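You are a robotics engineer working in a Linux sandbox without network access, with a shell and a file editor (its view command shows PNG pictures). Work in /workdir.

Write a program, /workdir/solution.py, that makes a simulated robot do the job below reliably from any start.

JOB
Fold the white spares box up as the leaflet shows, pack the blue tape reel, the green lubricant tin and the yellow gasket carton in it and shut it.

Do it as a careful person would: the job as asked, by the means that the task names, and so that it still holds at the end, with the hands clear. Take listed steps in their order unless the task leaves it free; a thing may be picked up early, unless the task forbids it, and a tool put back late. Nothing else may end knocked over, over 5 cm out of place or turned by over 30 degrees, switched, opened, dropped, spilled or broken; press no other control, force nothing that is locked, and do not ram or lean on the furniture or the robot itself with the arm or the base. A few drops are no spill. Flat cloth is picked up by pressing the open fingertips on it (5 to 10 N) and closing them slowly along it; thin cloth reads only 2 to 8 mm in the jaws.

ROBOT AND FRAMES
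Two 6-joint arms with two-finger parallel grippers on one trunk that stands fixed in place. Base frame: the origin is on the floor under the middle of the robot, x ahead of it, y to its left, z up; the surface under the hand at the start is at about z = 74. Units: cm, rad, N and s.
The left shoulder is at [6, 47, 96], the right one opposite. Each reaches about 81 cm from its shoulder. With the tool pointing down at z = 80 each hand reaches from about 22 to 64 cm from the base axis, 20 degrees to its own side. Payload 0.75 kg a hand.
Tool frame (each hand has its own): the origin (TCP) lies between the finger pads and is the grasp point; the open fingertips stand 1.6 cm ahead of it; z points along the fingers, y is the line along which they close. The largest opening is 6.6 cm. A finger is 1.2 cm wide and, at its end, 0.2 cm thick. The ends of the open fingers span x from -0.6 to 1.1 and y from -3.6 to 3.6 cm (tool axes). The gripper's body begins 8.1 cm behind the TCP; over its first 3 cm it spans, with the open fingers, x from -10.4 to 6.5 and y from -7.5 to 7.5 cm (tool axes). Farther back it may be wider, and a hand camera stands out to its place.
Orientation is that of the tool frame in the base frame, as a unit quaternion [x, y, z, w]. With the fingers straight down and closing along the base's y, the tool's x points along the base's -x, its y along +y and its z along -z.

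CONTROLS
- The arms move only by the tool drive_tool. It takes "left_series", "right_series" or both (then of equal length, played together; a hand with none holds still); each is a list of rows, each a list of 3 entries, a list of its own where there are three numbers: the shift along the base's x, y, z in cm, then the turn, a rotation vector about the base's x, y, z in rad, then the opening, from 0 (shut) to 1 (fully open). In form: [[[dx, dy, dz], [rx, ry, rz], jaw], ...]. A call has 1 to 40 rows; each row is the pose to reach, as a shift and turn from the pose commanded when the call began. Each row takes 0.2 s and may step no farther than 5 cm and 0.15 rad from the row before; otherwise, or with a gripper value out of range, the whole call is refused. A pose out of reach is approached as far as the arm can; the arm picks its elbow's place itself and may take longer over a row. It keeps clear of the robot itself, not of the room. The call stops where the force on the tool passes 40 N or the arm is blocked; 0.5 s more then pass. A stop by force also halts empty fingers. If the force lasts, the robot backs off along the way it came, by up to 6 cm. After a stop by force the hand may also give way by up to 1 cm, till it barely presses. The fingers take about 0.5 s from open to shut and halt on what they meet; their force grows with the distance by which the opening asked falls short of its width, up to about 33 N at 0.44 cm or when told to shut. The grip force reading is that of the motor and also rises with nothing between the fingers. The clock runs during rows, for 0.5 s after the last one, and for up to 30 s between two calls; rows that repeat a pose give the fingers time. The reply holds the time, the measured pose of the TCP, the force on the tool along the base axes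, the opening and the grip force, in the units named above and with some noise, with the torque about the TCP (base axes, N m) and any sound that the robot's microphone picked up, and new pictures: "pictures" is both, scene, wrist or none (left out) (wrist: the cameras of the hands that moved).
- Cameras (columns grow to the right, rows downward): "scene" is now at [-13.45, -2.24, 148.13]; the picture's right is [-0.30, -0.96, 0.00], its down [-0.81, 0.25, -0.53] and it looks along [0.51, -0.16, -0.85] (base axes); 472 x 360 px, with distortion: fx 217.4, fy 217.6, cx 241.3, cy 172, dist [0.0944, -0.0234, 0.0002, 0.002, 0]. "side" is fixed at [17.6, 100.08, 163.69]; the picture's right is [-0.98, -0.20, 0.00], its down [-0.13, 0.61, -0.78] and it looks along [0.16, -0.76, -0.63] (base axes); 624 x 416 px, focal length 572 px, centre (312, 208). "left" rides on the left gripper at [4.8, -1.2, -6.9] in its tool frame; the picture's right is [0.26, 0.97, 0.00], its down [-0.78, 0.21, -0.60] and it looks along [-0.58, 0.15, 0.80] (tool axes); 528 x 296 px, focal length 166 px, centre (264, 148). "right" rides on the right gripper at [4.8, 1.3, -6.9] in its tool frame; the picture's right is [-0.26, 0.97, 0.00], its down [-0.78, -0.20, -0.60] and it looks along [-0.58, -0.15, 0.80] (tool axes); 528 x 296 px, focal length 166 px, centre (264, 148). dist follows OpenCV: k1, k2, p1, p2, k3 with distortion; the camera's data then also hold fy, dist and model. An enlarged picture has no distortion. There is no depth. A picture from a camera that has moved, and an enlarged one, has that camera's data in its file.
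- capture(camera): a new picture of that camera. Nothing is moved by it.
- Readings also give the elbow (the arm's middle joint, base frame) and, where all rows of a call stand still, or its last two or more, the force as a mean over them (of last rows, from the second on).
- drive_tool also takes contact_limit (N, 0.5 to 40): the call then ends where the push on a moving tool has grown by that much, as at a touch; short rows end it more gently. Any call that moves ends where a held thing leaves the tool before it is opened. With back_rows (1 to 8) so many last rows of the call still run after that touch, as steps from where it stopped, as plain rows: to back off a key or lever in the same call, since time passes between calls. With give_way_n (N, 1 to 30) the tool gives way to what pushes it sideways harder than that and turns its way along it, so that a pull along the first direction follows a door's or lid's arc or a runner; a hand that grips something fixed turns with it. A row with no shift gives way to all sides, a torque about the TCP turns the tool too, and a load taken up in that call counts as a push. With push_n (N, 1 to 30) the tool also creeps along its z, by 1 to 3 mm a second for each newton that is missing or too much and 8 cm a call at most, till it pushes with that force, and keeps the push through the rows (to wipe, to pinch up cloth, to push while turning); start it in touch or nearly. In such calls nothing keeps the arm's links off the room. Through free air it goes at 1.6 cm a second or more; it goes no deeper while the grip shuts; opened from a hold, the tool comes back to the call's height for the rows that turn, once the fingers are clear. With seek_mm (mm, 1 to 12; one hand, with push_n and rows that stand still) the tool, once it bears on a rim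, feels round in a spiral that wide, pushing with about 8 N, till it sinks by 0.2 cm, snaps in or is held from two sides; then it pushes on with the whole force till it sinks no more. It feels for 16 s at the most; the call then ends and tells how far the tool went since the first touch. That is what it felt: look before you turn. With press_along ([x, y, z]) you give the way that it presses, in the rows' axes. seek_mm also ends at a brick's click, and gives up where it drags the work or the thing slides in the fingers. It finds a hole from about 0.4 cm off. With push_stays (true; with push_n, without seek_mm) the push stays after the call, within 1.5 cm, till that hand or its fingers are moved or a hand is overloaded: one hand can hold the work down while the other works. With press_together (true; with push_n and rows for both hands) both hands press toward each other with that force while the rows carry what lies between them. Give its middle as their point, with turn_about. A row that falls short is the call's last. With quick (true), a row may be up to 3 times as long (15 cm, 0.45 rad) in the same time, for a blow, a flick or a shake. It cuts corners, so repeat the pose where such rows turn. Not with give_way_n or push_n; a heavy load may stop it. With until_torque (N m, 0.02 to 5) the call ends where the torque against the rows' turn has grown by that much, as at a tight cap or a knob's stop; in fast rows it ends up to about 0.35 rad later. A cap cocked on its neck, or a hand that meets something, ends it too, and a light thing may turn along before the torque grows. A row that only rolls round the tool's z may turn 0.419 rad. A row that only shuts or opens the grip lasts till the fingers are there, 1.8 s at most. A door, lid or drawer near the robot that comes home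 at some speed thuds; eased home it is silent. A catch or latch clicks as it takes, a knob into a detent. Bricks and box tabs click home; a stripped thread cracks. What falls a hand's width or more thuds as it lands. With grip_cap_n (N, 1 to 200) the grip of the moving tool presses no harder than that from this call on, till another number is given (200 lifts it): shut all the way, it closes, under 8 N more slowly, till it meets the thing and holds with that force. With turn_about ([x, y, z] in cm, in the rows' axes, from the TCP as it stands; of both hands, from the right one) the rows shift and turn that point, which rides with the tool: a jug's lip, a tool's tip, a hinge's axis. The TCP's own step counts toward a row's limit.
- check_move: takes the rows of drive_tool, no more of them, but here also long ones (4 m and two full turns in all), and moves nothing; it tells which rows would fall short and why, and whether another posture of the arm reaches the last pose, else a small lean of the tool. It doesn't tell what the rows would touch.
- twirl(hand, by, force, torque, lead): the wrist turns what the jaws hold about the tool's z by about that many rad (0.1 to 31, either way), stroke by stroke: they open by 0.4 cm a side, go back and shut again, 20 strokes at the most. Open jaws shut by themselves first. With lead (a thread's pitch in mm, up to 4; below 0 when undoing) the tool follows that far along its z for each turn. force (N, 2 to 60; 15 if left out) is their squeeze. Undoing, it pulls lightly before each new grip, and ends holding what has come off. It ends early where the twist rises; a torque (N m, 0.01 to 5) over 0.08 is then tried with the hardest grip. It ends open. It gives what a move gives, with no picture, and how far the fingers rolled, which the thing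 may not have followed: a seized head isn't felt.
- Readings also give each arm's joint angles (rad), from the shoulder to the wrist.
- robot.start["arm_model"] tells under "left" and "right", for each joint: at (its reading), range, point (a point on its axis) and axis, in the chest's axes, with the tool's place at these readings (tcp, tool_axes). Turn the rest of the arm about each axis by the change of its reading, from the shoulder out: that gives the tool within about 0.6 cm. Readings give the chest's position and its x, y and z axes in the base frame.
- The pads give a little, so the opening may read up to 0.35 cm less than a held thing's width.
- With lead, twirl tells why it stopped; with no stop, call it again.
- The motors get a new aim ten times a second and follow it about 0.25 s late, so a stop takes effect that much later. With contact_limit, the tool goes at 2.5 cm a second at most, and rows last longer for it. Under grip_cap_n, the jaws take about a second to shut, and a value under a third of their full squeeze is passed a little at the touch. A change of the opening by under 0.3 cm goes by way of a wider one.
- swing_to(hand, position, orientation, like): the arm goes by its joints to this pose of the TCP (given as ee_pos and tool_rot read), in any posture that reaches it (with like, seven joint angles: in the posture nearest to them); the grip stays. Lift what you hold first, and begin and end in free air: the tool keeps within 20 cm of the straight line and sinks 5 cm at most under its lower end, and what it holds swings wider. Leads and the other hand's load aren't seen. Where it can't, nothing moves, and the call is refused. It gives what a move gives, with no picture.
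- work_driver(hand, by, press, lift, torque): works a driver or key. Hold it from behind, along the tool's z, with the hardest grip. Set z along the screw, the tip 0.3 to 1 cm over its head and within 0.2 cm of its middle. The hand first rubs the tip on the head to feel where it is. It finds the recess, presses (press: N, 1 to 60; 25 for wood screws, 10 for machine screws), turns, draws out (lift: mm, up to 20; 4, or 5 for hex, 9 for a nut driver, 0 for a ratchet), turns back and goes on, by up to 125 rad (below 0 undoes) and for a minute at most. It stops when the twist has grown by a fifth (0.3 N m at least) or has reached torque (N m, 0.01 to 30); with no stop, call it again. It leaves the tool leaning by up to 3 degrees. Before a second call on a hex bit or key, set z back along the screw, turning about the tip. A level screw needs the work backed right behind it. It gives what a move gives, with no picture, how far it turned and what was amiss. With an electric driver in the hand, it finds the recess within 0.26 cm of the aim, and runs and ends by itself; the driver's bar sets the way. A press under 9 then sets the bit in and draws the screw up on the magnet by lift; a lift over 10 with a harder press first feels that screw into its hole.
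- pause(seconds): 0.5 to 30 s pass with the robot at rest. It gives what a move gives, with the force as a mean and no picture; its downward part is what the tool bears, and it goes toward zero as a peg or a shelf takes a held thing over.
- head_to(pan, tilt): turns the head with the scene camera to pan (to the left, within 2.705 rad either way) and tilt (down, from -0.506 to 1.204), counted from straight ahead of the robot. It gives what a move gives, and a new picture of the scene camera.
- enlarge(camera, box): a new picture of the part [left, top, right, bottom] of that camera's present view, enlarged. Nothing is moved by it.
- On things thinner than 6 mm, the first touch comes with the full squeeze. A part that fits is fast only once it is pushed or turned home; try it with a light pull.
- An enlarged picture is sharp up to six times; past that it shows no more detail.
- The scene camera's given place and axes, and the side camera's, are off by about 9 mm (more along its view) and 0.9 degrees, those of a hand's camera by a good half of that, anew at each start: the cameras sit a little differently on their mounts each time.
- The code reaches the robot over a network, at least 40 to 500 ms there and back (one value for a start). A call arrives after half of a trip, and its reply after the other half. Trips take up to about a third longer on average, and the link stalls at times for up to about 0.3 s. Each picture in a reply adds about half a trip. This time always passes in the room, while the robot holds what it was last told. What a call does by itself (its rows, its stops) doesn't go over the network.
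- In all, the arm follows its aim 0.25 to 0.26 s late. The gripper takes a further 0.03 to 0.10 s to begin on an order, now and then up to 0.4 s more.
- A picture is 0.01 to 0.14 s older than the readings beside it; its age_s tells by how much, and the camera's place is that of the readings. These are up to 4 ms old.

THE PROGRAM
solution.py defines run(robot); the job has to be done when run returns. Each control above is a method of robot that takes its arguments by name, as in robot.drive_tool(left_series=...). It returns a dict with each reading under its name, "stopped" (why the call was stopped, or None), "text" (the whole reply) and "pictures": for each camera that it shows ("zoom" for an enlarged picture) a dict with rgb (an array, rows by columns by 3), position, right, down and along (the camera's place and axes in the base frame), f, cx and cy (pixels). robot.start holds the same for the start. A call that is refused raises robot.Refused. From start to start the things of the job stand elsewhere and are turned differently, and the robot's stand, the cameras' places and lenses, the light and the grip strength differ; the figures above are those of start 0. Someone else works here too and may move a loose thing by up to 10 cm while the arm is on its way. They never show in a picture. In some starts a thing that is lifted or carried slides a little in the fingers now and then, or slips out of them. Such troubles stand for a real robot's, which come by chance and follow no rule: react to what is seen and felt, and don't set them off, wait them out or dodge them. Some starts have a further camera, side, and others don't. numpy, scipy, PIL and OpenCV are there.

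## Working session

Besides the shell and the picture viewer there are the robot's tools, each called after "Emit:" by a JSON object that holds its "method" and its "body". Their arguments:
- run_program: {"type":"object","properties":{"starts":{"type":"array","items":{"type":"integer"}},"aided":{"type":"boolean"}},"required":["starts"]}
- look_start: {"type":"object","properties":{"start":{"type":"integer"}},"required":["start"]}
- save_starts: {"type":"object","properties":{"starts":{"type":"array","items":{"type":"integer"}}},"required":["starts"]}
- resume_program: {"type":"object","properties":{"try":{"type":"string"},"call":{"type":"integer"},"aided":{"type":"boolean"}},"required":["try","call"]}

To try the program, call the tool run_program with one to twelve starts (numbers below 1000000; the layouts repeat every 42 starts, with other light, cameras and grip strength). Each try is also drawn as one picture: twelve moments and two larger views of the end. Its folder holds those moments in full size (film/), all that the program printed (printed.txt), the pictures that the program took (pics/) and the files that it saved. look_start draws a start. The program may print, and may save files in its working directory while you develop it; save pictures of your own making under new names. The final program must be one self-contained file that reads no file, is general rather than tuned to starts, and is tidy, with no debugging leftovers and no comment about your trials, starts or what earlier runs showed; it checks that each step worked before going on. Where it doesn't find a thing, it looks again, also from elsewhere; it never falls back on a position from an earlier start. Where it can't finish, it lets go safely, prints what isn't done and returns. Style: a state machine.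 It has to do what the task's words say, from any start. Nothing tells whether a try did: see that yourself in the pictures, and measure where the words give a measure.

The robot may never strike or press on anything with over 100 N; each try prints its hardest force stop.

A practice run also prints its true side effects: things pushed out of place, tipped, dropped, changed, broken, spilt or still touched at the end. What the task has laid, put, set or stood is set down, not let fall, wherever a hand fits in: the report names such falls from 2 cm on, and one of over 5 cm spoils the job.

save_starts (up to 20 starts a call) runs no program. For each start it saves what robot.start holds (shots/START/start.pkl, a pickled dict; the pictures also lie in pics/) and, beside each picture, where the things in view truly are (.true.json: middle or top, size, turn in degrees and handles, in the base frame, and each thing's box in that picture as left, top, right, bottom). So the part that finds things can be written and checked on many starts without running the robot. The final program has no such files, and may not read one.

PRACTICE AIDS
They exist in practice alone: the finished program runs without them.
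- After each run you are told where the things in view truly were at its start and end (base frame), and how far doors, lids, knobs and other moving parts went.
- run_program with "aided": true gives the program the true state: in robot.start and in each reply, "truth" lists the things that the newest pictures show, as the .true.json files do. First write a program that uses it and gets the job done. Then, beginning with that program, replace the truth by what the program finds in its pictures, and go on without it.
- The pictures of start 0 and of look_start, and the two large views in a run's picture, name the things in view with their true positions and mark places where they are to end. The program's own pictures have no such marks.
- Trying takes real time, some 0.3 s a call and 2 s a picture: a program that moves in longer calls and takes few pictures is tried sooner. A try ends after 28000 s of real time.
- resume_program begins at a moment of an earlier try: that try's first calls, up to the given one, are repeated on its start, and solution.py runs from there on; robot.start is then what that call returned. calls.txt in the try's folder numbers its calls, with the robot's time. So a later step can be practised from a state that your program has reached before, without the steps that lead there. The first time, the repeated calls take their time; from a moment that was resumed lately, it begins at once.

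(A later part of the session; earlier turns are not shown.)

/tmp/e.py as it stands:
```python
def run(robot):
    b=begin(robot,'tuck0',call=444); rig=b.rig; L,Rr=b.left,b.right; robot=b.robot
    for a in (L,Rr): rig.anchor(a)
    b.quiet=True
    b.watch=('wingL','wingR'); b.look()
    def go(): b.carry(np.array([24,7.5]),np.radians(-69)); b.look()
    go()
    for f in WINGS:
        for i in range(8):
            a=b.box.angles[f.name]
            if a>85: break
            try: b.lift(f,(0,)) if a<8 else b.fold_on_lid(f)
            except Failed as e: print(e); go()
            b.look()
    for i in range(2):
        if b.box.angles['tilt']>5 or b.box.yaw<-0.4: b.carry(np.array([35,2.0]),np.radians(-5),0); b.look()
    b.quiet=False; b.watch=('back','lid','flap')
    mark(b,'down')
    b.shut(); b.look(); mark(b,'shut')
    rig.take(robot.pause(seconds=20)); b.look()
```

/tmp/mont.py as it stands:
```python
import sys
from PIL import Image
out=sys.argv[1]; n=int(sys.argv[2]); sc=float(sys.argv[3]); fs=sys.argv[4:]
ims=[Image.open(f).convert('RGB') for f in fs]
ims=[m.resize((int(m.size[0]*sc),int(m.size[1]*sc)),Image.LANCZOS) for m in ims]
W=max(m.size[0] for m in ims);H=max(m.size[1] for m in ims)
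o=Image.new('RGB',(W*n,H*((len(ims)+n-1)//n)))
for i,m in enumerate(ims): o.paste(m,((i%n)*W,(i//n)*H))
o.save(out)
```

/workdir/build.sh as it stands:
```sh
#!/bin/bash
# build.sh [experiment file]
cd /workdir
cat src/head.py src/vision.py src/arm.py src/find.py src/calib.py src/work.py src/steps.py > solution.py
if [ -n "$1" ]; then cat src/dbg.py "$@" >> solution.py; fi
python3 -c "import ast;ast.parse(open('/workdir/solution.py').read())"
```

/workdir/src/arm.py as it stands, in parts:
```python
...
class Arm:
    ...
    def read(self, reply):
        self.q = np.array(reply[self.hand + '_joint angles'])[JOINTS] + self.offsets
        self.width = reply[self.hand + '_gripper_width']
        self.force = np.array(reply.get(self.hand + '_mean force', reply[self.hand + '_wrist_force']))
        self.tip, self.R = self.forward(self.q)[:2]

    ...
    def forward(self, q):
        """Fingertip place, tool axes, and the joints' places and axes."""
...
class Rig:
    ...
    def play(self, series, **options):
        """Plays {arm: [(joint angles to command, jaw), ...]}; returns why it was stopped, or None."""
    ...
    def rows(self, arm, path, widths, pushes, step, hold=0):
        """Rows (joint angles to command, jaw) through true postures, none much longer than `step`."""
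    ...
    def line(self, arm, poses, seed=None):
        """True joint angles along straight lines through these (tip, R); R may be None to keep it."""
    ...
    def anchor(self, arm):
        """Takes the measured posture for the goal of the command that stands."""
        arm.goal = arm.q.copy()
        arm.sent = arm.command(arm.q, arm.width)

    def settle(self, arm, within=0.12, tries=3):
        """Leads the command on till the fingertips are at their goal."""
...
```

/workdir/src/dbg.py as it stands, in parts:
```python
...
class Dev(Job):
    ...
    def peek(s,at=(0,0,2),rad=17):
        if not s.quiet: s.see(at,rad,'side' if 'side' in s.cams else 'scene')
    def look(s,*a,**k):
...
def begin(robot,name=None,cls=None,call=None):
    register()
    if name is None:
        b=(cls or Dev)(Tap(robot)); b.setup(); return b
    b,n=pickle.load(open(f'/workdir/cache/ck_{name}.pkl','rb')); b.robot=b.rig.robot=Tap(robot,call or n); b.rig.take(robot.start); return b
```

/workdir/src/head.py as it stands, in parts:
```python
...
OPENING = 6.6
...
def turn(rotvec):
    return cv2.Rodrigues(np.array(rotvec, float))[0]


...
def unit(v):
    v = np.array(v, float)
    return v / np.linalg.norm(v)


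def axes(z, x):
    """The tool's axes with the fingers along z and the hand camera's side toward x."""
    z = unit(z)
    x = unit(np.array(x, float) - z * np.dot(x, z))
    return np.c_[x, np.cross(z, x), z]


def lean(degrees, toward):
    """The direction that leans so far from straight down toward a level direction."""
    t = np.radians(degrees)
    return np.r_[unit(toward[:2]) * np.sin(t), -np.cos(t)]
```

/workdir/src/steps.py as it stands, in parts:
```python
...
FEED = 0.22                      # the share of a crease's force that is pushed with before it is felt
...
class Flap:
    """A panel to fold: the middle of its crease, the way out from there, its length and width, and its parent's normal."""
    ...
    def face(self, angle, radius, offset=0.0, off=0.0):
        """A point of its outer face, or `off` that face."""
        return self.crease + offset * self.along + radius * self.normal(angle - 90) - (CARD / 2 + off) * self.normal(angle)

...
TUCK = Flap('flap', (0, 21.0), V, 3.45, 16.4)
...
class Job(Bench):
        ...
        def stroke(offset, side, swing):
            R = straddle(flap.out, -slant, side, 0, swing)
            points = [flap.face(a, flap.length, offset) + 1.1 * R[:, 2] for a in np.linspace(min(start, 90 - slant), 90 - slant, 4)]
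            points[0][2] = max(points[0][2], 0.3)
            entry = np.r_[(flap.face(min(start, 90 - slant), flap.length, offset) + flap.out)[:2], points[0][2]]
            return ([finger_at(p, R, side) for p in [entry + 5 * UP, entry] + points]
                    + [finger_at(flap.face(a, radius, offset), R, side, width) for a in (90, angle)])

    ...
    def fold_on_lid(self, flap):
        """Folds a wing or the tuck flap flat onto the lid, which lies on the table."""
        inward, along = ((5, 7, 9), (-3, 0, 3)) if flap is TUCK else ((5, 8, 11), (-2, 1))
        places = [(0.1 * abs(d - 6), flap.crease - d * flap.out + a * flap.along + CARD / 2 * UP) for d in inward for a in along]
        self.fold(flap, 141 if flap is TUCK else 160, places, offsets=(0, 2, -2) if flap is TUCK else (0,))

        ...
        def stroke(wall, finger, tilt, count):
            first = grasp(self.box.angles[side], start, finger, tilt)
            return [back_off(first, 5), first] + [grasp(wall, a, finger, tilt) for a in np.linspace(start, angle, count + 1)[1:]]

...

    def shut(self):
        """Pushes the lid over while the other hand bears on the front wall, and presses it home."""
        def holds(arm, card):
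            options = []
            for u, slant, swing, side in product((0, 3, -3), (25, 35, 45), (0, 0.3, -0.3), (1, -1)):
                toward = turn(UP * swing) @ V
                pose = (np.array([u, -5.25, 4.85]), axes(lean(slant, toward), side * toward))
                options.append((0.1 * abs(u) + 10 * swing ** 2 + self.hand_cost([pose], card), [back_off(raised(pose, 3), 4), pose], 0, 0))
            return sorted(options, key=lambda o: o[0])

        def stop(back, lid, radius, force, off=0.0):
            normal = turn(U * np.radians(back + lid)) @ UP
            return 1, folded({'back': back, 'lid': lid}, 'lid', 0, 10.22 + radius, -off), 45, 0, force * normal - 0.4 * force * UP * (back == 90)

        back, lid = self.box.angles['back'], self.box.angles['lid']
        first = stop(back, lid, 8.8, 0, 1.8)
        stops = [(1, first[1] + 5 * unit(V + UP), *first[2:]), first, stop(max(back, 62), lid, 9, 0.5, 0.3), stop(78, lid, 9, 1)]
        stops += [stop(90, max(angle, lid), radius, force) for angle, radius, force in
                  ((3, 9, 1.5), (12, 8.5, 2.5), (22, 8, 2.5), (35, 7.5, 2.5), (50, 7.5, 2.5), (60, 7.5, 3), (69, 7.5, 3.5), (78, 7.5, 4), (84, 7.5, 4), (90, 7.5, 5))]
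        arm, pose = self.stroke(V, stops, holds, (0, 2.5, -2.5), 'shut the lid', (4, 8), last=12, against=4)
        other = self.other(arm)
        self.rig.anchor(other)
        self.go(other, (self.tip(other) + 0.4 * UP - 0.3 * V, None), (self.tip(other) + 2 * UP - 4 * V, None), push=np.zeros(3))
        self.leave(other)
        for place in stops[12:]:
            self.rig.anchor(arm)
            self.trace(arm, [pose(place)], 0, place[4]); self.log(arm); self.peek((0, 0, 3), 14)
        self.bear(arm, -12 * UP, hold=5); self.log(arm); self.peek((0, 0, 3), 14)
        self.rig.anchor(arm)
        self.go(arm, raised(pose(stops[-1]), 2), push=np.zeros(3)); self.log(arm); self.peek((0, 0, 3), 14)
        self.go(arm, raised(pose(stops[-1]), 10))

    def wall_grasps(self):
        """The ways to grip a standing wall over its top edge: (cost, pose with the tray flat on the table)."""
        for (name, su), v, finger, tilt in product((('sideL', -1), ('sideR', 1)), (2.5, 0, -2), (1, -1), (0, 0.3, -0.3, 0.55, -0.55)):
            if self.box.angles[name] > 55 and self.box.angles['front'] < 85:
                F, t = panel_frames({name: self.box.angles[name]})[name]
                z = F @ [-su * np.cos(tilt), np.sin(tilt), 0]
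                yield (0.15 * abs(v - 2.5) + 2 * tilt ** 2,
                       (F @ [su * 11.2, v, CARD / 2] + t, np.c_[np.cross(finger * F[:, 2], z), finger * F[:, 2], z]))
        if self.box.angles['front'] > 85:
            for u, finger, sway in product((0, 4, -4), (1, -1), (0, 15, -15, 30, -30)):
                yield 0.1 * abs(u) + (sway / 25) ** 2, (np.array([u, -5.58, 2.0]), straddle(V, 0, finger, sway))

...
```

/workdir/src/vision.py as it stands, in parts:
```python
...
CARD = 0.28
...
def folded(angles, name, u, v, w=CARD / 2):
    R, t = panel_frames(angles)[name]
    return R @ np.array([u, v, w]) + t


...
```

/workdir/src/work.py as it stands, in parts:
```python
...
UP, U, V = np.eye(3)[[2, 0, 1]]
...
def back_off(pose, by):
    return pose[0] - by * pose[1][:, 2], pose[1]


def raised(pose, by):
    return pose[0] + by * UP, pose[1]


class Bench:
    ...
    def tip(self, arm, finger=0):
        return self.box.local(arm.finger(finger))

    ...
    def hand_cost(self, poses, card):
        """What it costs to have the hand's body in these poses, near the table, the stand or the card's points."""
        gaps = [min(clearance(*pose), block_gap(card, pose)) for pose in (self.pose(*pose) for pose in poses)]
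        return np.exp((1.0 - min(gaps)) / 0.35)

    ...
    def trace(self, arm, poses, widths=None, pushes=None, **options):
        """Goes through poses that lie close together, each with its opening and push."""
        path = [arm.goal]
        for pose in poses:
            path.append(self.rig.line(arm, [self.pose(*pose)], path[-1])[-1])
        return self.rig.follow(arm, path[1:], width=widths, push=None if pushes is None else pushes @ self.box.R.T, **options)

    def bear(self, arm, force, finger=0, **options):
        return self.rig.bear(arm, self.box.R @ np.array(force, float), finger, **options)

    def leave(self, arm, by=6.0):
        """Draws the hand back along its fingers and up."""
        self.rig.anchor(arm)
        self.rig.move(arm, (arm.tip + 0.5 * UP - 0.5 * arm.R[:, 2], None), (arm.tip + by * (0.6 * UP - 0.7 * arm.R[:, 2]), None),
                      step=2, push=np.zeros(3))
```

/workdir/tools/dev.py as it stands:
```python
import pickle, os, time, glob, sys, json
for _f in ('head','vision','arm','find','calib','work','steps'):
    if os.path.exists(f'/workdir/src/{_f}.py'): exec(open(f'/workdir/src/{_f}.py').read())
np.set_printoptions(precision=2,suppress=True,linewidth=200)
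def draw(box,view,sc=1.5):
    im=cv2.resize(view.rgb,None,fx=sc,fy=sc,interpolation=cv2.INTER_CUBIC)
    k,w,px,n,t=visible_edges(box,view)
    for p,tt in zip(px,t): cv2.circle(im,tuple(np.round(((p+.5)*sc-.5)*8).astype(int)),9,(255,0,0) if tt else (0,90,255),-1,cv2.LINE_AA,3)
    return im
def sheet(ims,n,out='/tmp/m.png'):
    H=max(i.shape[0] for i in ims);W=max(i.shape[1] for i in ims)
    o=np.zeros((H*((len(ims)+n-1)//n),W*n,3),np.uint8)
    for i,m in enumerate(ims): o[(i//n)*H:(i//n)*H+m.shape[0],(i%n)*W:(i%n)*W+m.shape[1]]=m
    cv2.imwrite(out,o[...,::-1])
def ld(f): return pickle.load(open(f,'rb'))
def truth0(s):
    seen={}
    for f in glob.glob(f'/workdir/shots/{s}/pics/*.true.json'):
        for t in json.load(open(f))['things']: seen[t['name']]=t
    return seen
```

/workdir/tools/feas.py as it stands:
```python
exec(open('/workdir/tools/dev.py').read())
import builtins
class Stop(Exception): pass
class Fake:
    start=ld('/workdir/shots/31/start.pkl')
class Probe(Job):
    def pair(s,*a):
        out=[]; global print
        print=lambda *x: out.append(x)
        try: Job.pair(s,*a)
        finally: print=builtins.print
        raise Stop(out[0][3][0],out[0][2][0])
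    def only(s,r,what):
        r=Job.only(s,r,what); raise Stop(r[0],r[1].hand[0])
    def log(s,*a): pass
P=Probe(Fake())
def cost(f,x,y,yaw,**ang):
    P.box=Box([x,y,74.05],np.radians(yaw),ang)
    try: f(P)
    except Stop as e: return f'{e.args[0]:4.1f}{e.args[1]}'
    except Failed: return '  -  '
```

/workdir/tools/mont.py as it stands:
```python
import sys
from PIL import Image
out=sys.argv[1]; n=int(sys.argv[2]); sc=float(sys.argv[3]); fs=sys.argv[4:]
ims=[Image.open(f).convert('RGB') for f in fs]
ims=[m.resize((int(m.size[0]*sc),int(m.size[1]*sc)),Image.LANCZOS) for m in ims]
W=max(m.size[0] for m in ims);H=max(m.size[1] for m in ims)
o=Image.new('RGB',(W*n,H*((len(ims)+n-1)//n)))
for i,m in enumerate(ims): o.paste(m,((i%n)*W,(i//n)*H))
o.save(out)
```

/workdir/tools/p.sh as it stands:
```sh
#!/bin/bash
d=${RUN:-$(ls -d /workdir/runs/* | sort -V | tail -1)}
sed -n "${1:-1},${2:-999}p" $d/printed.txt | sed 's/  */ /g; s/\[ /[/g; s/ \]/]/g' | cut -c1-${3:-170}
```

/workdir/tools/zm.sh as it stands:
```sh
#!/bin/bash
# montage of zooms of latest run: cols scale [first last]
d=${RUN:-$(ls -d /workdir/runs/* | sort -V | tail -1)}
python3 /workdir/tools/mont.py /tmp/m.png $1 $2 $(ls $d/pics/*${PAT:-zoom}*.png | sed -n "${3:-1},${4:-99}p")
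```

Emit:
{"method": "resume_program", "body": {"try": "073_start31", "call": 444, "aided": true}}

```text
start 31: the program ran to its end; ended at 1220 s after 162 calls; force stops 0; side effects: none; picture: runs/075_start31/film.png
truly, at the start (base frame, cm): white spares box middle [33.6, -0.5, 74.1], turned -74.0 degrees; blue tape reel middle [49.9, -18.2, 74.8], turned -95.0 degrees; white spares box inside top [33.7, -0.5, 74.3], turned -74.0 degrees; green lubricant tin middle [34.8, -20.5, 74.9], turned -124.0 degrees; yellow gasket carton middle [58.3, -18.8, 74.9], turned 120.0 degrees; black diffuser middle [36.1, -34.2, 75.2], turned -90.0 degrees; black diffuser middle [27.3, -34.2, 75.2], turned -90.0 degrees; black diffuser middle [44.9, -34.2, 75.2], turned -90.0 degrees; white spares box back wall middle [41.3, 1.8, 74.1], turned to -0.0 degrees (shut 90.0, open 0.0); white spares box left side middle [30.4, 10.3, 74.1], turned to 0.0 degrees (shut 90.0, open 0.0); white spares box left back ear middle [38.1, 12.6, 74.1], turned to 0.0 degrees (shut 90.0, open 0.0); cream impeller middle [36.1, -43.0, 75.0], turned -73.0 degrees; white spares box front wall middle [25.8, -2.8, 74.1], turned to -0.0 degrees (shut 90.0, open 0.0); white spares box left front ear middle [22.4, 8.0, 74.1], turned to -0.0 degrees (shut 90.0, open 0.0); white spares box wall top middle [23.4, -3.5, 74.1], turned to -0.0 degrees (shut 90.0, open 0.0); cream impeller middle [27.3, -43.0, 75.0], turned -90.0 degrees
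truly, at the end (base frame, cm): white spares box middle [29.3, -1.9, 74.1], turned -19.0 degrees; blue tape reel middle [49.9, -18.2, 74.8], turned -95.0 degrees; white spares box inside top [29.4, -1.7, 74.3], turned -19.0 degrees; green lubricant tin middle [34.8, -20.5, 74.9], turned -124.0 degrees; yellow gasket carton middle [58.3, -18.8, 74.9], turned 120.0 degrees; white spares box lid flap middle [30.6, 1.7, 87.5], turned to 87.0 degrees (shut 90.0, open 0.0); white spares box lid middle [31.7, 4.7, 82.7], turned to 54.2 degrees (shut 90.0, open 0.0); white spares box right lid wing middle [39.1, 0.5, 82.6], turned to 101.2 degrees (shut 90.0, open 0.0); white spares box wall top middle [27.5, -7.2, 78.5], turned to 81.9 degrees (shut 90.0, open 0.0); white spares box left lid wing middle [23.0, 6.1, 82.6], turned to 93.0 degrees (shut 90.0, open 0.0); white spares box inner wall middle [27.6, -6.8, 76.4], turned to 97.0 degrees (shut 90.0, open 0.0); white spares box front wall middle [27.4, -7.5, 76.3], turned to 89.4 degrees (shut 90.0, open 0.0); white spares box back wall middle [31.7, 4.9, 75.9], turned to 52.2 degrees (shut 90.0, open 0.0); white spares box right back ear middle [37.5, 1.2, 76.3], turned to 88.3 degrees (shut 90.0, open 0.0); white spares box left back ear middle [24.8, 5.6, 76.3], turned to 89.0 degrees (shut 90.0, open 0.0); white spares box right side middle [38.0, -4.9, 76.3], turned to 90.2 degrees (shut 90.0, open 0.0)
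truly, parts that move: white spares box back wall turns from 90 (shut) to 0 (open) degrees: -0 at the start, -0 to 90.6 on the way, 52.2 at the end; white spares box left side turns from 90 (shut) to 0 (open) degrees: 0 at the start, 0 to 88.8 on the way, 88.7 at the end; white spares box left back ear turns from 90 (shut) to 0 (open) degrees: 0 at the start, 0 to 90.2 on the way, 89 at the end; white spares box front wall turns from 90 (shut) to 0 (open) degrees: -0 at the start, -0 to 90.3 on the way, 89.4 at the end; white spares box left front ear turns from 90 (shut) to 0 (open) degrees: -0 at the start, -0 to 89.6 on the way, 89.5 at the end; white spares box wall top turns from 90 (shut) to 0 (open) degrees: -0 at the start, -0 to 82.3 on the way, 81.9 at the end; white spares box right back ear turns from 90 (shut) to 0 (open) degrees: 88.1 at the start, 87.5 to 90.1 on the way, 88.3 at the end; white spares box lid turns from 90 (shut) to 0 (open) degrees: -0 at the start, -0.3 to 94.2 on the way, 54.2 at the end
1 16.    0.71] [ 1.54 17.13  5.29] goal [ 4.28 17.3   3.62] F [ 5. -9.  5.] w 6.57 ff 0.1
   see ([24.6, 9.4, 78.4], -69.0, 46) wingR 101.4 wingL 93.1
    carry the box left 3.7 [ 0.   -5.58  2.  ] [ 0.  0. -1.] (array([32.08,  3.64]), np.float64(-0.3660314965954954), np.float64(0.0))
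   travel via 3 3.3 1.5
 l [12.34  2.01  2.05] [11.7   2.59  2.04] goal [11.88  2.66  2.  ] F [ 8. -1.  6.] w 0.87 ff 22.7
   see ([31.4, 3.7, 74.1], -20.0, 0) back 42 wingR 101.2 wingL 93.1
== mark down call 560
   pair shut the lid left [6.1 4.7 1.4 4.5] [0 1 0] hold [ 0.   -5.25  4.85] [-0.12  0.4  -0.91] 0
[12.5 11.7] [12.4 11.6] [12.4 11.6] [ 0.  0. -4.]   see ([31.4, 3.7, 74.4], -20.0, 2) earFL 90 back 58.1 lid 1.7 flap 86.5
[ 8.8 13.1] [ 8.5 13.2] [ 8.5 13.2] [ 1.  2. -3.]   see ([31.4, 3.7, 74.4], -20.0, 3) back 74.7 lid 3.5 flap 86.5
[ 5.6 13.4] [ 5.4 13.5] [ 5.4 13.5] [-4.  3.  0.]   see ([31.4, 3.7, 74.4], -20.0, 3) back 87.2 lid 5.1 flap 86.5
[ 4.3 12.8] [ 4.  12.9] [ 4.  12.9] [-4.  4.  3.]   see ([31.4, 3.7, 74.4], -20.0, 3) back 90.6 lid 10.0 flap 86.5
[ 3.  11.9] [ 3.1 12. ] [ 3.1 12. ] [-4.  3.  3.]   see ([31.4, 3.7, 74.4], -20.0, 2) back 90.6 lid 18.0 flap 86.5
[ 1.7 10.7] [ 1.8 10.4] [ 1.8 10.4] [-3.  3.  5.]   see ([31.4, 3.6, 74.3], -20.0, 2) earBR 90 back 90.6 lid 33.2 flap 86.5
[0.3 9.4] [0.6 9.2] [0.6 9.2] [-3.  2.  4.]   see ([31.4, 3.6, 74.3], -20.0, 2) back 90.6 lid 47.2 flap 86.5
[-0.5  8.3] [-0.1  8.3] [-0.1  8.3] [-3.  4.  5.]   see ([31.4, 3.6, 74.3], -20.0, 1) back 90.6 lid 57.6 flap 96.7
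[-1.   7.3] [-0.7  6.9] [-0.7  6.9] [-3.  2.  4.]   see ([31.4, 3.6, 74.3], -20.0, 2) back 90.6 lid 71.2 flap 104.5
[-1.4  6.1] [-1.1  6. ] [-1.1  6. ] [-1.  3.  5.]   see ([31.4, 3.6, 74.3], -20.0, 1) back 90.6 lid 79.1 flap 107.8
 l [-0.12 -1.49  5.39] goal [-0.   -1.53  5.37] F [-3.  2.  4.] w 0.0 ff 18.0
   see ([31.1, 3.5, 74.1], -21.0, 0) back 90.3 lid 85.0 flap 94.2
 l [-0.31 -1.49  4.26] goal [-0.   -1.58  4.59] F [-2.  1.  5.] w 0.0 ff 18.0
   see ([31.0, 3.6, 74.1], -21.0, 0) back 90.6 lid 93.0 flap 87.9
 l [-0.2  -1.29  4.18] goal [-0.   -1.58  4.59] F [ 2. -2. 12.] w 0.0 ff 18.2
   see ([31.0, 3.6, 74.1], -21.0, 0) back 89.4 lid 94.2 flap 86.4
 l [ 0.21 -2.51  7.45] goal [-0.01 -1.58  6.59] F [ 5. -2. -3.] w 0.0 ff 18.1
   see ([30.9, 2.7, 74.1], -21.0, 0) back 84.7 lid 75.2 flap 87.1
   see ([29.3, -1.9, 74.1], -19.0, 0) earBR 88 back 52.2 lid 54.2 flap 87.0
== mark shut call 604
   see ([29.3, -1.9, 74.1], -19.0, 0) back 52.2 lid 54.2 flap 87.0
```

```bash
cd /workdir; tools/p.sh 1 32 130; N=$(ls runs/075_start31/pics/*zoom*.png | wc -l); tools/zm.sh 3 0.9 $((N-7)) $((N-2))
```

```text
 see ([28.1, -0.2, 78.0], -47.0, 40) sideR 90 earBR 88 earBL 89 front 89 top 81 inner 98 back 40 wingR 0.7 flap 87
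 carry the box left 0.2 [0. -5.58 2.] [0. 0. -1.] (array([24. , 7.5]), np.float64(-1.2042771838760875), np.float64(40.1))
 l [-9.56 1.84 9.09] [-9.31 2.47 8.52] goal [-9.46 1.95 8.96] F [3. 2. -6.] w 0.89 ff 23.1
 see ([25.1, 8.4, 77.9], -69.0, 40) sideL 89 wingR 0.7
 lift wingL left 0.2 [-6.8 16.7 0.28] 1 0
 l [-6.8 16.71 0.34] [-12.69 16.74 -0.04] goal [-9.83 16.7 0.09] F [6. 3. 22.] w 5.9 ff 0.0
 l [-6.8 16.71 0.34] [-12.69 16.74 -0.04] goal [-9.83 16.7 0.09] F [6. 3. 22.] w 5.9 ff 0.0
 l [-7.82 16.72 0.2] [-12.26 16.75 -0.06] goal [-9.83 16.7 0.09] F [3. 1. 25.] w 4.45 ff 12.6
 l [-8.11 16.72 0.21] [-12.24 16.76 0.23] goal [-10.05 16.73 0.28] F [-1. -2. 22.] w 4.13 ff 12.4
 l [-8.17 16.64 0.17] [-12.21 16.68 0.76] goal [-9.84 16.72 0.56] F [-7. -3. 26.] w 4.08 ff 12.3
 l [-8.1 16.7 0.26] [-11.9 16.68 1.51] goal [-9.73 16.72 0.94] F [-11. -2. 29.] w 4.0 ff 12.3
 l [-8.17 16.74 0.28] [-11.53 16.68 2.16] goal [-9.53 16.72 1.27] F [-14. -3. 30.] w 3.85 ff 12.3
 see ([25.2, 8.3, 78.0], -69.0, 40) wingL 15.9
 pair fold the wingL left [3.6 1.4 2.2 4.2] [0 1 0] hold [2.3 15.7 0.43] [-0.47 0.25 -0.85] 5.0
[34 r2.6 0.2][48 r2.5 0.2][65 r2.5 0.2][83 r2.5 0.2][102 r2.8 0.2][122 r2.8 0.1][137 r2.8 0.1][151 r2.8 0.1][156 r2.6 0.1][159 r2.
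 see ([24.8, 8.2, 78.1], -69.0, 42) wingL 93.3
 lift wingR left 1.3 [6.8 16.7 0.28] -1 0
 l [12.94 16.73 -0.03] [6.87 16.71 0.26] goal [9.81 16.7 0.09] F [6. 2. 22.] w 6.08 ff 0.1
 l [12.94 16.73 -0.03] [6.87 16.71 0.26] goal [9.81 16.7 0.09] F [6. 2. 22.] w 6.08 ff 0.1
 l [12.63 16.74 -0.05] [7.2 16.71 0.22] goal [9.81 16.7 0.09] F [5. 2. 22.] w 5.44 ff 13.0
 l [12.59 16.8 0.36] [7.23 16.75 0.3] goal [9.92 16.71 0.28] F [5. 3. 17.] w 5.36 ff 13.3
 l [12.19 16.73 0.98] [7.53 16.75 0.29] goal [9.83 16.71 0.65] F [6. 3. 8.] w 4.71 ff 7.1
 l [8.08 16.79 0.24] goal [9.4 16.71 1.04] F [1. 1. 15.] w 0.0 ff 7.1
 see ([25.0, 7.7, 78.1], -69.0, 42) back 42 wingR 3.7 wingL 93.2
 lift wingR left 1.5 [6.8 16.7 0.28] 1 0
 l [6.93 16.67 0.29] [12.81 16.67 -0.07] goal [9.81 16.7 0.09] F [1. -0. 30.] w 5.89 ff 0.1
 l [6.93 16.67 0.29] [12.81 16.67 -0.07] goal [9.81 16.7 0.09] F [1. -0. 30.] w 5.89 ff 0.1
 l [7.55 16.62 0.25] [12.57 16.63 0.] goal [9.81 16.7 0.09] F [6. 2. 28.] w 5.03 ff 13.2
 l [7.64 16.6 0.21] [12.59 16.62 0.25] goal [10.06 16.62 0.28] F [3. 2. 22.] w 4.95 ff 13.5
 l [7.6 16.57 0.21] [12.44 16.59 0.89] goal [9.97 16.62 0.62] F [8. 2. 20.] w 4.89 ff 13.7
 l [7.93 16.65 0.37] [11.42 16.56 1.53] goal [9.84 16.62 1.07] F [12. 2. 15.] w 3.68 ff 8.9
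 l [7.76 16.42 0.35] [10.52 16.25 1.89] goal [9.12 16.62 1.19] F [13. 3. 13.] w 3.16 ff 13.6
```

View /tmp/m.png

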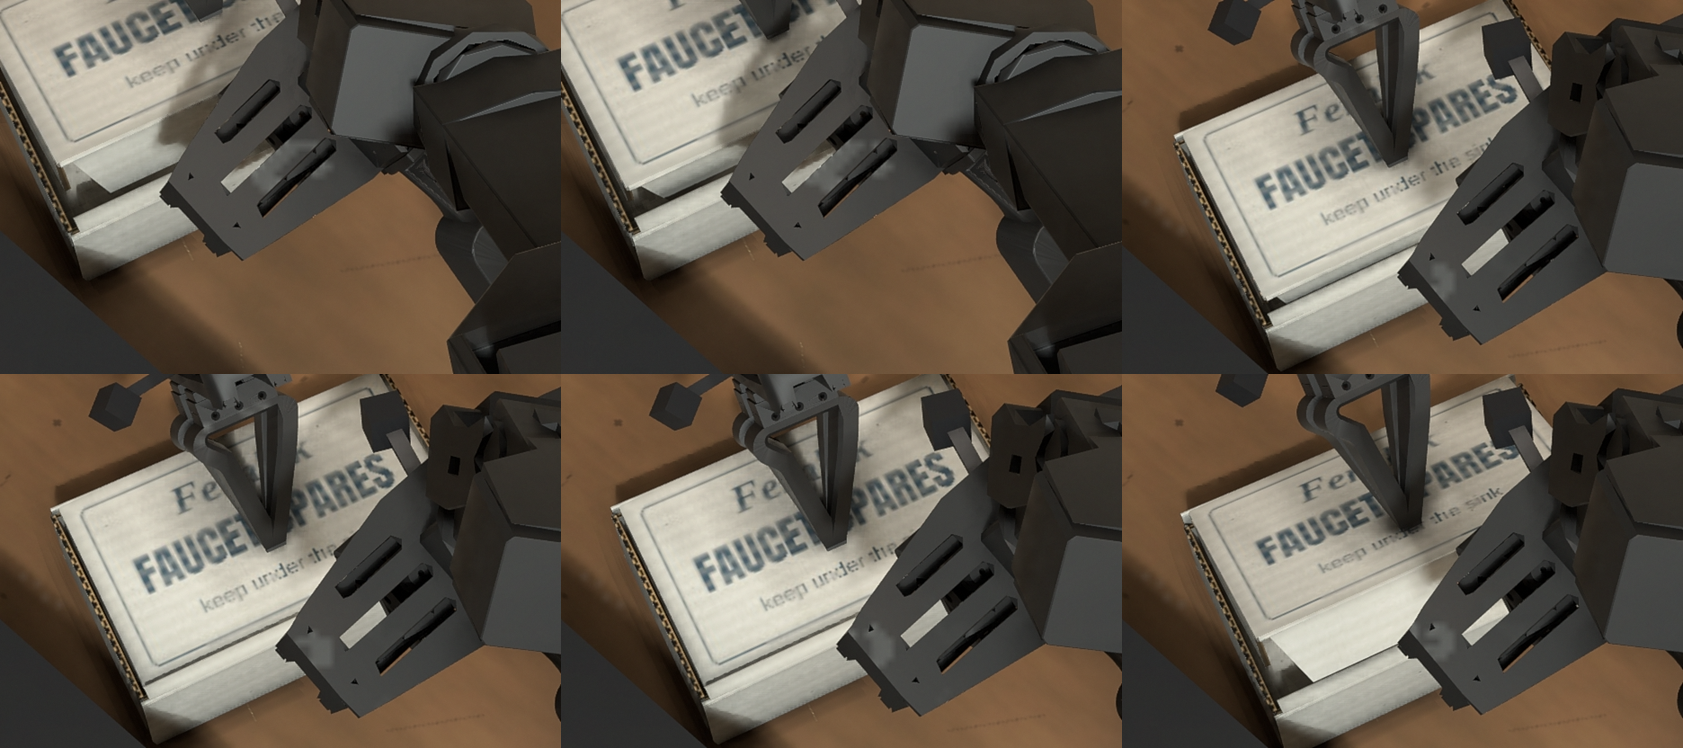

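```bash
cd /workdir; python3 - <<'E'
s=open('src/steps.py').read()
old=s[s.index("    def shut(self):"):s.index("    def wall_grasps(self):")]
new='''    def shut(self):
        """One hand pushes the lid over and backs the box; the other holds the front wall, then tucks the flap in behind it."""
        def holds(arm, card):
            options = []
            for slant, swing, side in product((36, 44), (0, 0.25, -0.25), (1, -1)):
                toward = turn(UP * swing) @ V
                pose = (np.array([0, -5.2, 4.9]), axes(lean(slant, toward), side * toward))
                options.append((10 * swing ** 2 + self.hand_cost([pose], card), [back_off(raised(pose, 3), 4), pose], 0, 0))
            return sorted(options, key=lambda o: o[0])

        def pushing(back, lid, radius, force, width=0.0, off=0.0):
            normal = turn(U * np.radians(back + lid)) @ UP
            return -1, folded({'back': back, 'lid': lid}, 'lid', 0, 10.22 + radius, -off), 42, width, force * normal - 0.4 * force * UP * (back == 90)

        def backing(lid, gap=0.0):
            rise = np.radians(90 - lid)
            return -1, np.array([0, 1.25 + gap, 4.45 + (4.66 - gap) * np.tan(rise) + CARD / 2 / np.cos(rise)]), 42, OPENING, -1.0 * V - 2.0 * UP

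        def tucking(lid, angle, radius, off=0.0):
            F = turn(U * np.radians(90 + lid))
            flap = Flap('flap', folded({'back': 90, 'lid': lid}, 'lid', 0, 21.0), F @ V, TUCK.length, TUCK.width, F @ UP)
            off += 0.5 * abs(flap.normal(angle) @ R[:, 0])
            return (flap.face(angle, radius, 0, off), R), FEED * flap.push(angle, rest, radius)

        back, lid, rest = (self.box.angles[name] for name in ('back', 'lid', 'flap'))
        first = pushing(back, lid, 8.8, 0, 0, 1.8)
        stops = [(-1, first[1] + 5 * unit(V + UP), *first[2:]), first, pushing(max(back, 62), lid, 9, 0.5, 0, 0.3), pushing(78, lid, 9, 1)]
        stops += [pushing(90, max(angle, lid), *more) for angle, *more in ((3, 9, 1.5), (12, 8.5, 2), (22, 8, 2, 2), (35, 7.5, 2, 5))]
        stops += [backing(50, 0.5), backing(58), backing(68)]
        arm, pose = self.stroke(V, stops, holds, (0,), 'shut the lid', (4, 8), (0, 8, -8), last=9, against=3)
        other = self.other(arm)
        R = self.box.R.T @ other.forward(other.goal)[1]
        self.rig.anchor(other)
        self.go(other, (self.tip(other) + 0.6 * UP - 0.3 * V, None), (np.array([0, -10.5, 8.0]), R), push=np.zeros(3))
        for stop in stops[9:]:
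            self.rig.anchor(arm)
            self.trace(arm, [pose(stop)], stop[3], stop[4]); self.log(arm); self.peek((0, 0, 3), 14)
        self.go(other, tucking(68, rest, 2.9, 2.5)[0], tucking(68, rest, 2.9, 0.6)[0])
        self.rig.settle(other)
        was = self.tip(arm)[1]
        for lid, angle, radius in ((68, (2 * rest + 90) / 3, 2.8), (68, (rest + 180) / 3, 2.7), (68, 92, 2.6), (68, 102, 2.5), (68, 102, 2.5), (72, 102, 2.4), (76, 100, 2.1)):
            self.box.origin += self.box.R @ V * max(0, self.tip(arm)[1] - was)
            self.rig.anchor(other)
            self.rig.anchor(arm)
            place, push = tucking(lid, angle, radius)
            self.together((other, place, push), (arm, pose(backing(lid)), backing(lid)[4])); self.log(arm); self.log(other); self.peek((0, 0, 3), 14)
        self.rig.anchor(other)
        self.go(other, (self.tip(other) - 2 * V + 0.3 * UP, None), push=np.zeros(3)); self.peek((0, 0, 3), 14)
        for lid in (82, 87, 91, 91):
            self.rig.anchor(arm)
            self.trace(arm, [pose(backing(lid, 0.2))], OPENING, -4 * UP); self.log(arm); self.peek((0, 0, 3), 14)
        self.leave(other)
        self.leave(arm)

'''
s=s.replace(old,new)
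s=s.replace("141 if flap is TUCK","85 if flap is TUCK")
open('src/steps.py','w').write(s)
s=open('src/work.py').read()
s=s.replace("    def bear(self, arm, force, finger=0, **options):\n        return self.rig.bear(arm, self.box.R",'''    def together(self, *moves):
        """Takes each (arm, pose, push) a short way at the same time."""
        return self.rig.play({arm: self.rig.rows(arm, self.rig.line(arm, [self.pose(*pose)]), arm.jaw * OPENING, self.box.R @ push, 0.5)
                              for arm, pose, push in moves})

    def bear(self, arm, force, finger=0, **options):
        return self.rig.bear(arm, self.box.R''')
open('src/work.py','w').write(s)
s=open('/tmp/e.py').read()
s=s.replace("begin(robot,'tuck0',call=444)","begin(robot,'tuck0')").replace("    go()\n    for f","    b.fold_on_lid(TUCK); b.look()\n    go()\n    for f").replace("b.box.yaw<-0.4","b.box.yaw<-0.2")
open('/tmp/e.py','w').write(s)
E
cat > /tmp/t.py <<'E'
exec(open('/workdir/tools/feas.py').read())
A=dict(sideL=90,sideR=90,earBL=88,earBR=88,earFL=90,earFR=90,front=89.5,top=81,inner=98,back=42,flap=55,wingL=100,wingR=100)
for yaw in (-20,-5):
    print(yaw,[[cost(lambda p:p.shut(),x,y,yaw,**A) for y in (2,)] for x in (31,35,39)])
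E
time python3 /tmp/t.py; ./build.sh /tmp/e.py
```

```text
-20 [['  -  '], ['  -  '], ['  -  ']]
-5 [['  -  '], ['  -  '], ['  -  ']]
real	0m2.251s
user	0m0.984s
sys	0m0.520s
```

Emit:
{"method": "resume_program", "body": {"try": "069_start31", "call": 417, "aided": true}}

```text
start 31: the program crashed; ended at 1198 s after 178 calls; force stops 0; side effects: none; picture: runs/076_start31/film.png
truly, at the start (base frame, cm): white spares box middle [33.6, -0.5, 74.1], turned -74.0 degrees; blue tape reel middle [49.9, -18.2, 74.8], turned -95.0 degrees; white spares box inside top [33.7, -0.5, 74.3], turned -74.0 degrees; green lubricant tin middle [34.8, -20.5, 74.9], turned -124.0 degrees; yellow gasket carton middle [58.3, -18.8, 74.9], turned 120.0 degrees; black diffuser middle [36.1, -34.2, 75.2], turned -90.0 degrees; black diffuser middle [27.3, -34.2, 75.2], turned -90.0 degrees; black diffuser middle [44.9, -34.2, 75.2], turned -90.0 degrees; white spares box back wall middle [41.3, 1.8, 74.1], turned to -0.0 degrees (shut 90.0, open 0.0); white spares box left side middle [30.4, 10.3, 74.1], turned to 0.0 degrees (shut 90.0, open 0.0); white spares box left back ear middle [38.1, 12.6, 74.1], turned to 0.0 degrees (shut 90.0, open 0.0); cream impeller middle [36.1, -43.0, 75.0], turned -73.0 degrees; white spares box front wall middle [25.8, -2.8, 74.1], turned to -0.0 degrees (shut 90.0, open 0.0); white spares box left front ear middle [22.4, 8.0, 74.1], turned to -0.0 degrees (shut 90.0, open 0.0); white spares box wall top middle [23.4, -3.5, 74.1], turned to -0.0 degrees (shut 90.0, open 0.0); cream impeller middle [27.3, -43.0, 75.0], turned -90.0 degrees
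truly, at the end (base frame, cm): white spares box middle [34.6, 2.0, 74.1], turned -4.0 degrees; blue tape reel middle [49.9, -18.2, 74.8], turned -95.0 degrees; white spares box inside top [34.6, 2.2, 74.3], turned -4.0 degrees; green lubricant tin middle [34.8, -20.5, 74.9], turned -124.0 degrees; yellow gasket carton middle [58.3, -18.8, 74.9], turned 120.0 degrees; white spares box wall top middle [34.2, -3.6, 78.5], turned to 81.2 degrees (shut 90.0, open 0.0); white spares box inner wall middle [34.2, -3.2, 76.4], turned to 97.8 degrees (shut 90.0, open 0.0); white spares box front wall middle [34.1, -3.9, 76.3], turned to 89.4 degrees (shut 90.0, open 0.0); white spares box right side middle [43.7, 1.4, 76.3], turned to 90.2 degrees (shut 90.0, open 0.0); white spares box left side middle [25.4, 2.6, 76.3], turned to 88.8 degrees (shut 90.0, open 0.0); white spares box right back ear middle [41.7, 7.2, 76.3], turned to 87.5 degrees (shut 90.0, open 0.0); white spares box left back ear middle [28.2, 8.1, 76.3], turned to 88.6 degrees (shut 90.0, open 0.0); white spares box back wall middle [35.1, 9.5, 75.6], turned to 41.7 degrees (shut 90.0, open 0.0); white spares box lid middle [35.5, 15.2, 80.6], turned to -0.2 degrees (shut 90.0, open 0.0); white spares box right lid wing middle [43.9, 13.7, 81.9], turned to 96.7 degrees (shut 90.0, open 0.0); white spares box left lid wing middle [26.8, 14.9, 81.9], turned to 93.3 degrees (shut 90.0, open 0.0)
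truly, parts that move: white spares box back wall turns from 90 (shut) to 0 (open) degrees: -0 at the start, -0 to 44.8 on the way, 41.7 at the end; white spares box left side turns from 90 (shut) to 0 (open) degrees: 0 at the start, 0 to 88.8 on the way, 88.8 at the end; white spares box left back ear turns from 90 (shut) to 0 (open) degrees: 0 at the start, 0 to 89.2 on the way, 88.6 at the end; white spares box front wall turns from 90 (shut) to 0 (open) degrees: -0 at the start, -0 to 90.2 on the way, 89.4 at the end; white spares box left front ear turns from 90 (shut) to 0 (open) degrees: -0 at the start, -0 to -0 on the way, -0 at the end; white spares box wall top turns from 90 (shut) to 0 (open) degrees: -0 at the start, -0 to 81.9 on the way, 81.2 at the end; white spares box lid flap turns from 90 (shut) to 0 (open) degrees: 9.3 at the start, 9.3 to 101.6 on the way, 56.5 at the end; white spares box lid turns from 90 (shut) to 0 (open) degrees: -1.4 at the start, -1.4 to 0.7 on the way, -0.2 at the end
] w 3.17 ff 13.2
 l [ 7.38 16.46  0.44] [10.12 16.29  1.99] goal [ 8.67 16.73  1.06] F [11.  4. 13.] w 3.15 ff 13.3
   see ([24.8, 8.3, 78.3], -68.0, 45) back 45 wingR 14.3 wingL 93.3
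   pair fold the wingR right [2.8 1.5 0.6 2.2] [  0  -1 -15] hold [-2.3  14.7   0.43] [ 0.07  0.16 -0.98] 5.0
[16 r2.9 0.2][21 r2.7 0.2][29 r2.7 0.3][44 r2.5 0.3][54 r2.4 0.3][82 r2.6 0.3][127 r4.5 0.2]   see ([24.8, 8.2, 78.3], -68.0, 44) wingR 51.6 wingL 93.3
   pair fold the wingR right [2.7 1.4 0.6 2.2] [  0  -1 -15] hold [-2.3  14.7   0.43] [ 0.07  0.16 -0.98] 5.0
[44 r2.4 0.2][43 r2.4 0.2][53 r2.3 0.3][71 r2.4 0.3][88 r2.4 0.3][106 r3.2 0.3][127 r3.0 0.2][143 r2.9 0.2][153 r2.8 0.2][158 r2.6 0.2] r [ 6.32 16.59  1.07] [ 1.87 17.78  5.69] goal [ 4.23 17.3   3.53] F [ 2. -7.  5.] w 6.52 ff 0.1
   see ([24.8, 8.2, 78.3], -68.0, 45) wingR 96.9 wingL 93.3
    carry the box left 3.6 [ 0.   -5.58  2.  ] [ 0.  0. -1.] (array([32.15,  3.34]), np.float64(-0.3611390425130441), np.float64(0.0))
   travel via 3 3.3 1.5
 l [11.58  2.25  2.07] [10.93  2.85  2.07] goal [11.03  2.61  2.  ] F [4. 0. 3.] w 0.88 ff 23.4
   see ([31.8, 3.5, 74.1], -20.0, 0) inner 97 back 42 wingR 96.7 wingL 93.3
    carry the box right 0.0 [ 0.   -5.58  2.  ] [ 0.  0. -1.] (array([35.,  2.]), np.float64(-0.08726646259971643), np.float64(0.0))
 r [ 4.72 -6.29  2.11] [ 4.49 -5.48  2.11] goal [ 4.53 -5.65  2.  ] F [-3. -7.  2.] w 0.84 ff 22.5
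   see ([34.6, 2.0, 74.1], -4.0, 0) wingR 96.7 wingL 93.3
== mark down call 595
Traceback (most recent call last):
  File "solution.py", line 1518, in run
    b.shut(); b.look(); mark(b,'shut')
    ~~~~~~^^
  File "solution.py", line 1303, in shut
    arm, pose = self.stroke(V, stops, holds, (0,), 'shut the lid', (4, 8), (0, 8, -8), last=9, against=3)
                ~~~~~~~~~~~^^^^^^^^^^^^^^^^^^^^^^^^^^^^^^^^^^^^^^^^^^^^^^^^^^^^^^^^^^^^^^^^^^^^^^^^^^^^^^
  File "solution.py", line 1196, in stroke
    arm, poses, choice, hold = self.pair(options, stops[keys[-1]][3], holds, self.box.outline(), what, -1)
                               ~~~~~~~~~^^^^^^^^^^^^^^^^^^^^^^^^^^^^^^^^^^^^^^^^^^^^^^^^^^^^^^^^^^^^^^^^^^
  File "solution.py", line 1068, in pair
    raise Failed(f'the two hands cannot reach to {what}')
sol.Failed: the two hands cannot reach to shut the lid
```

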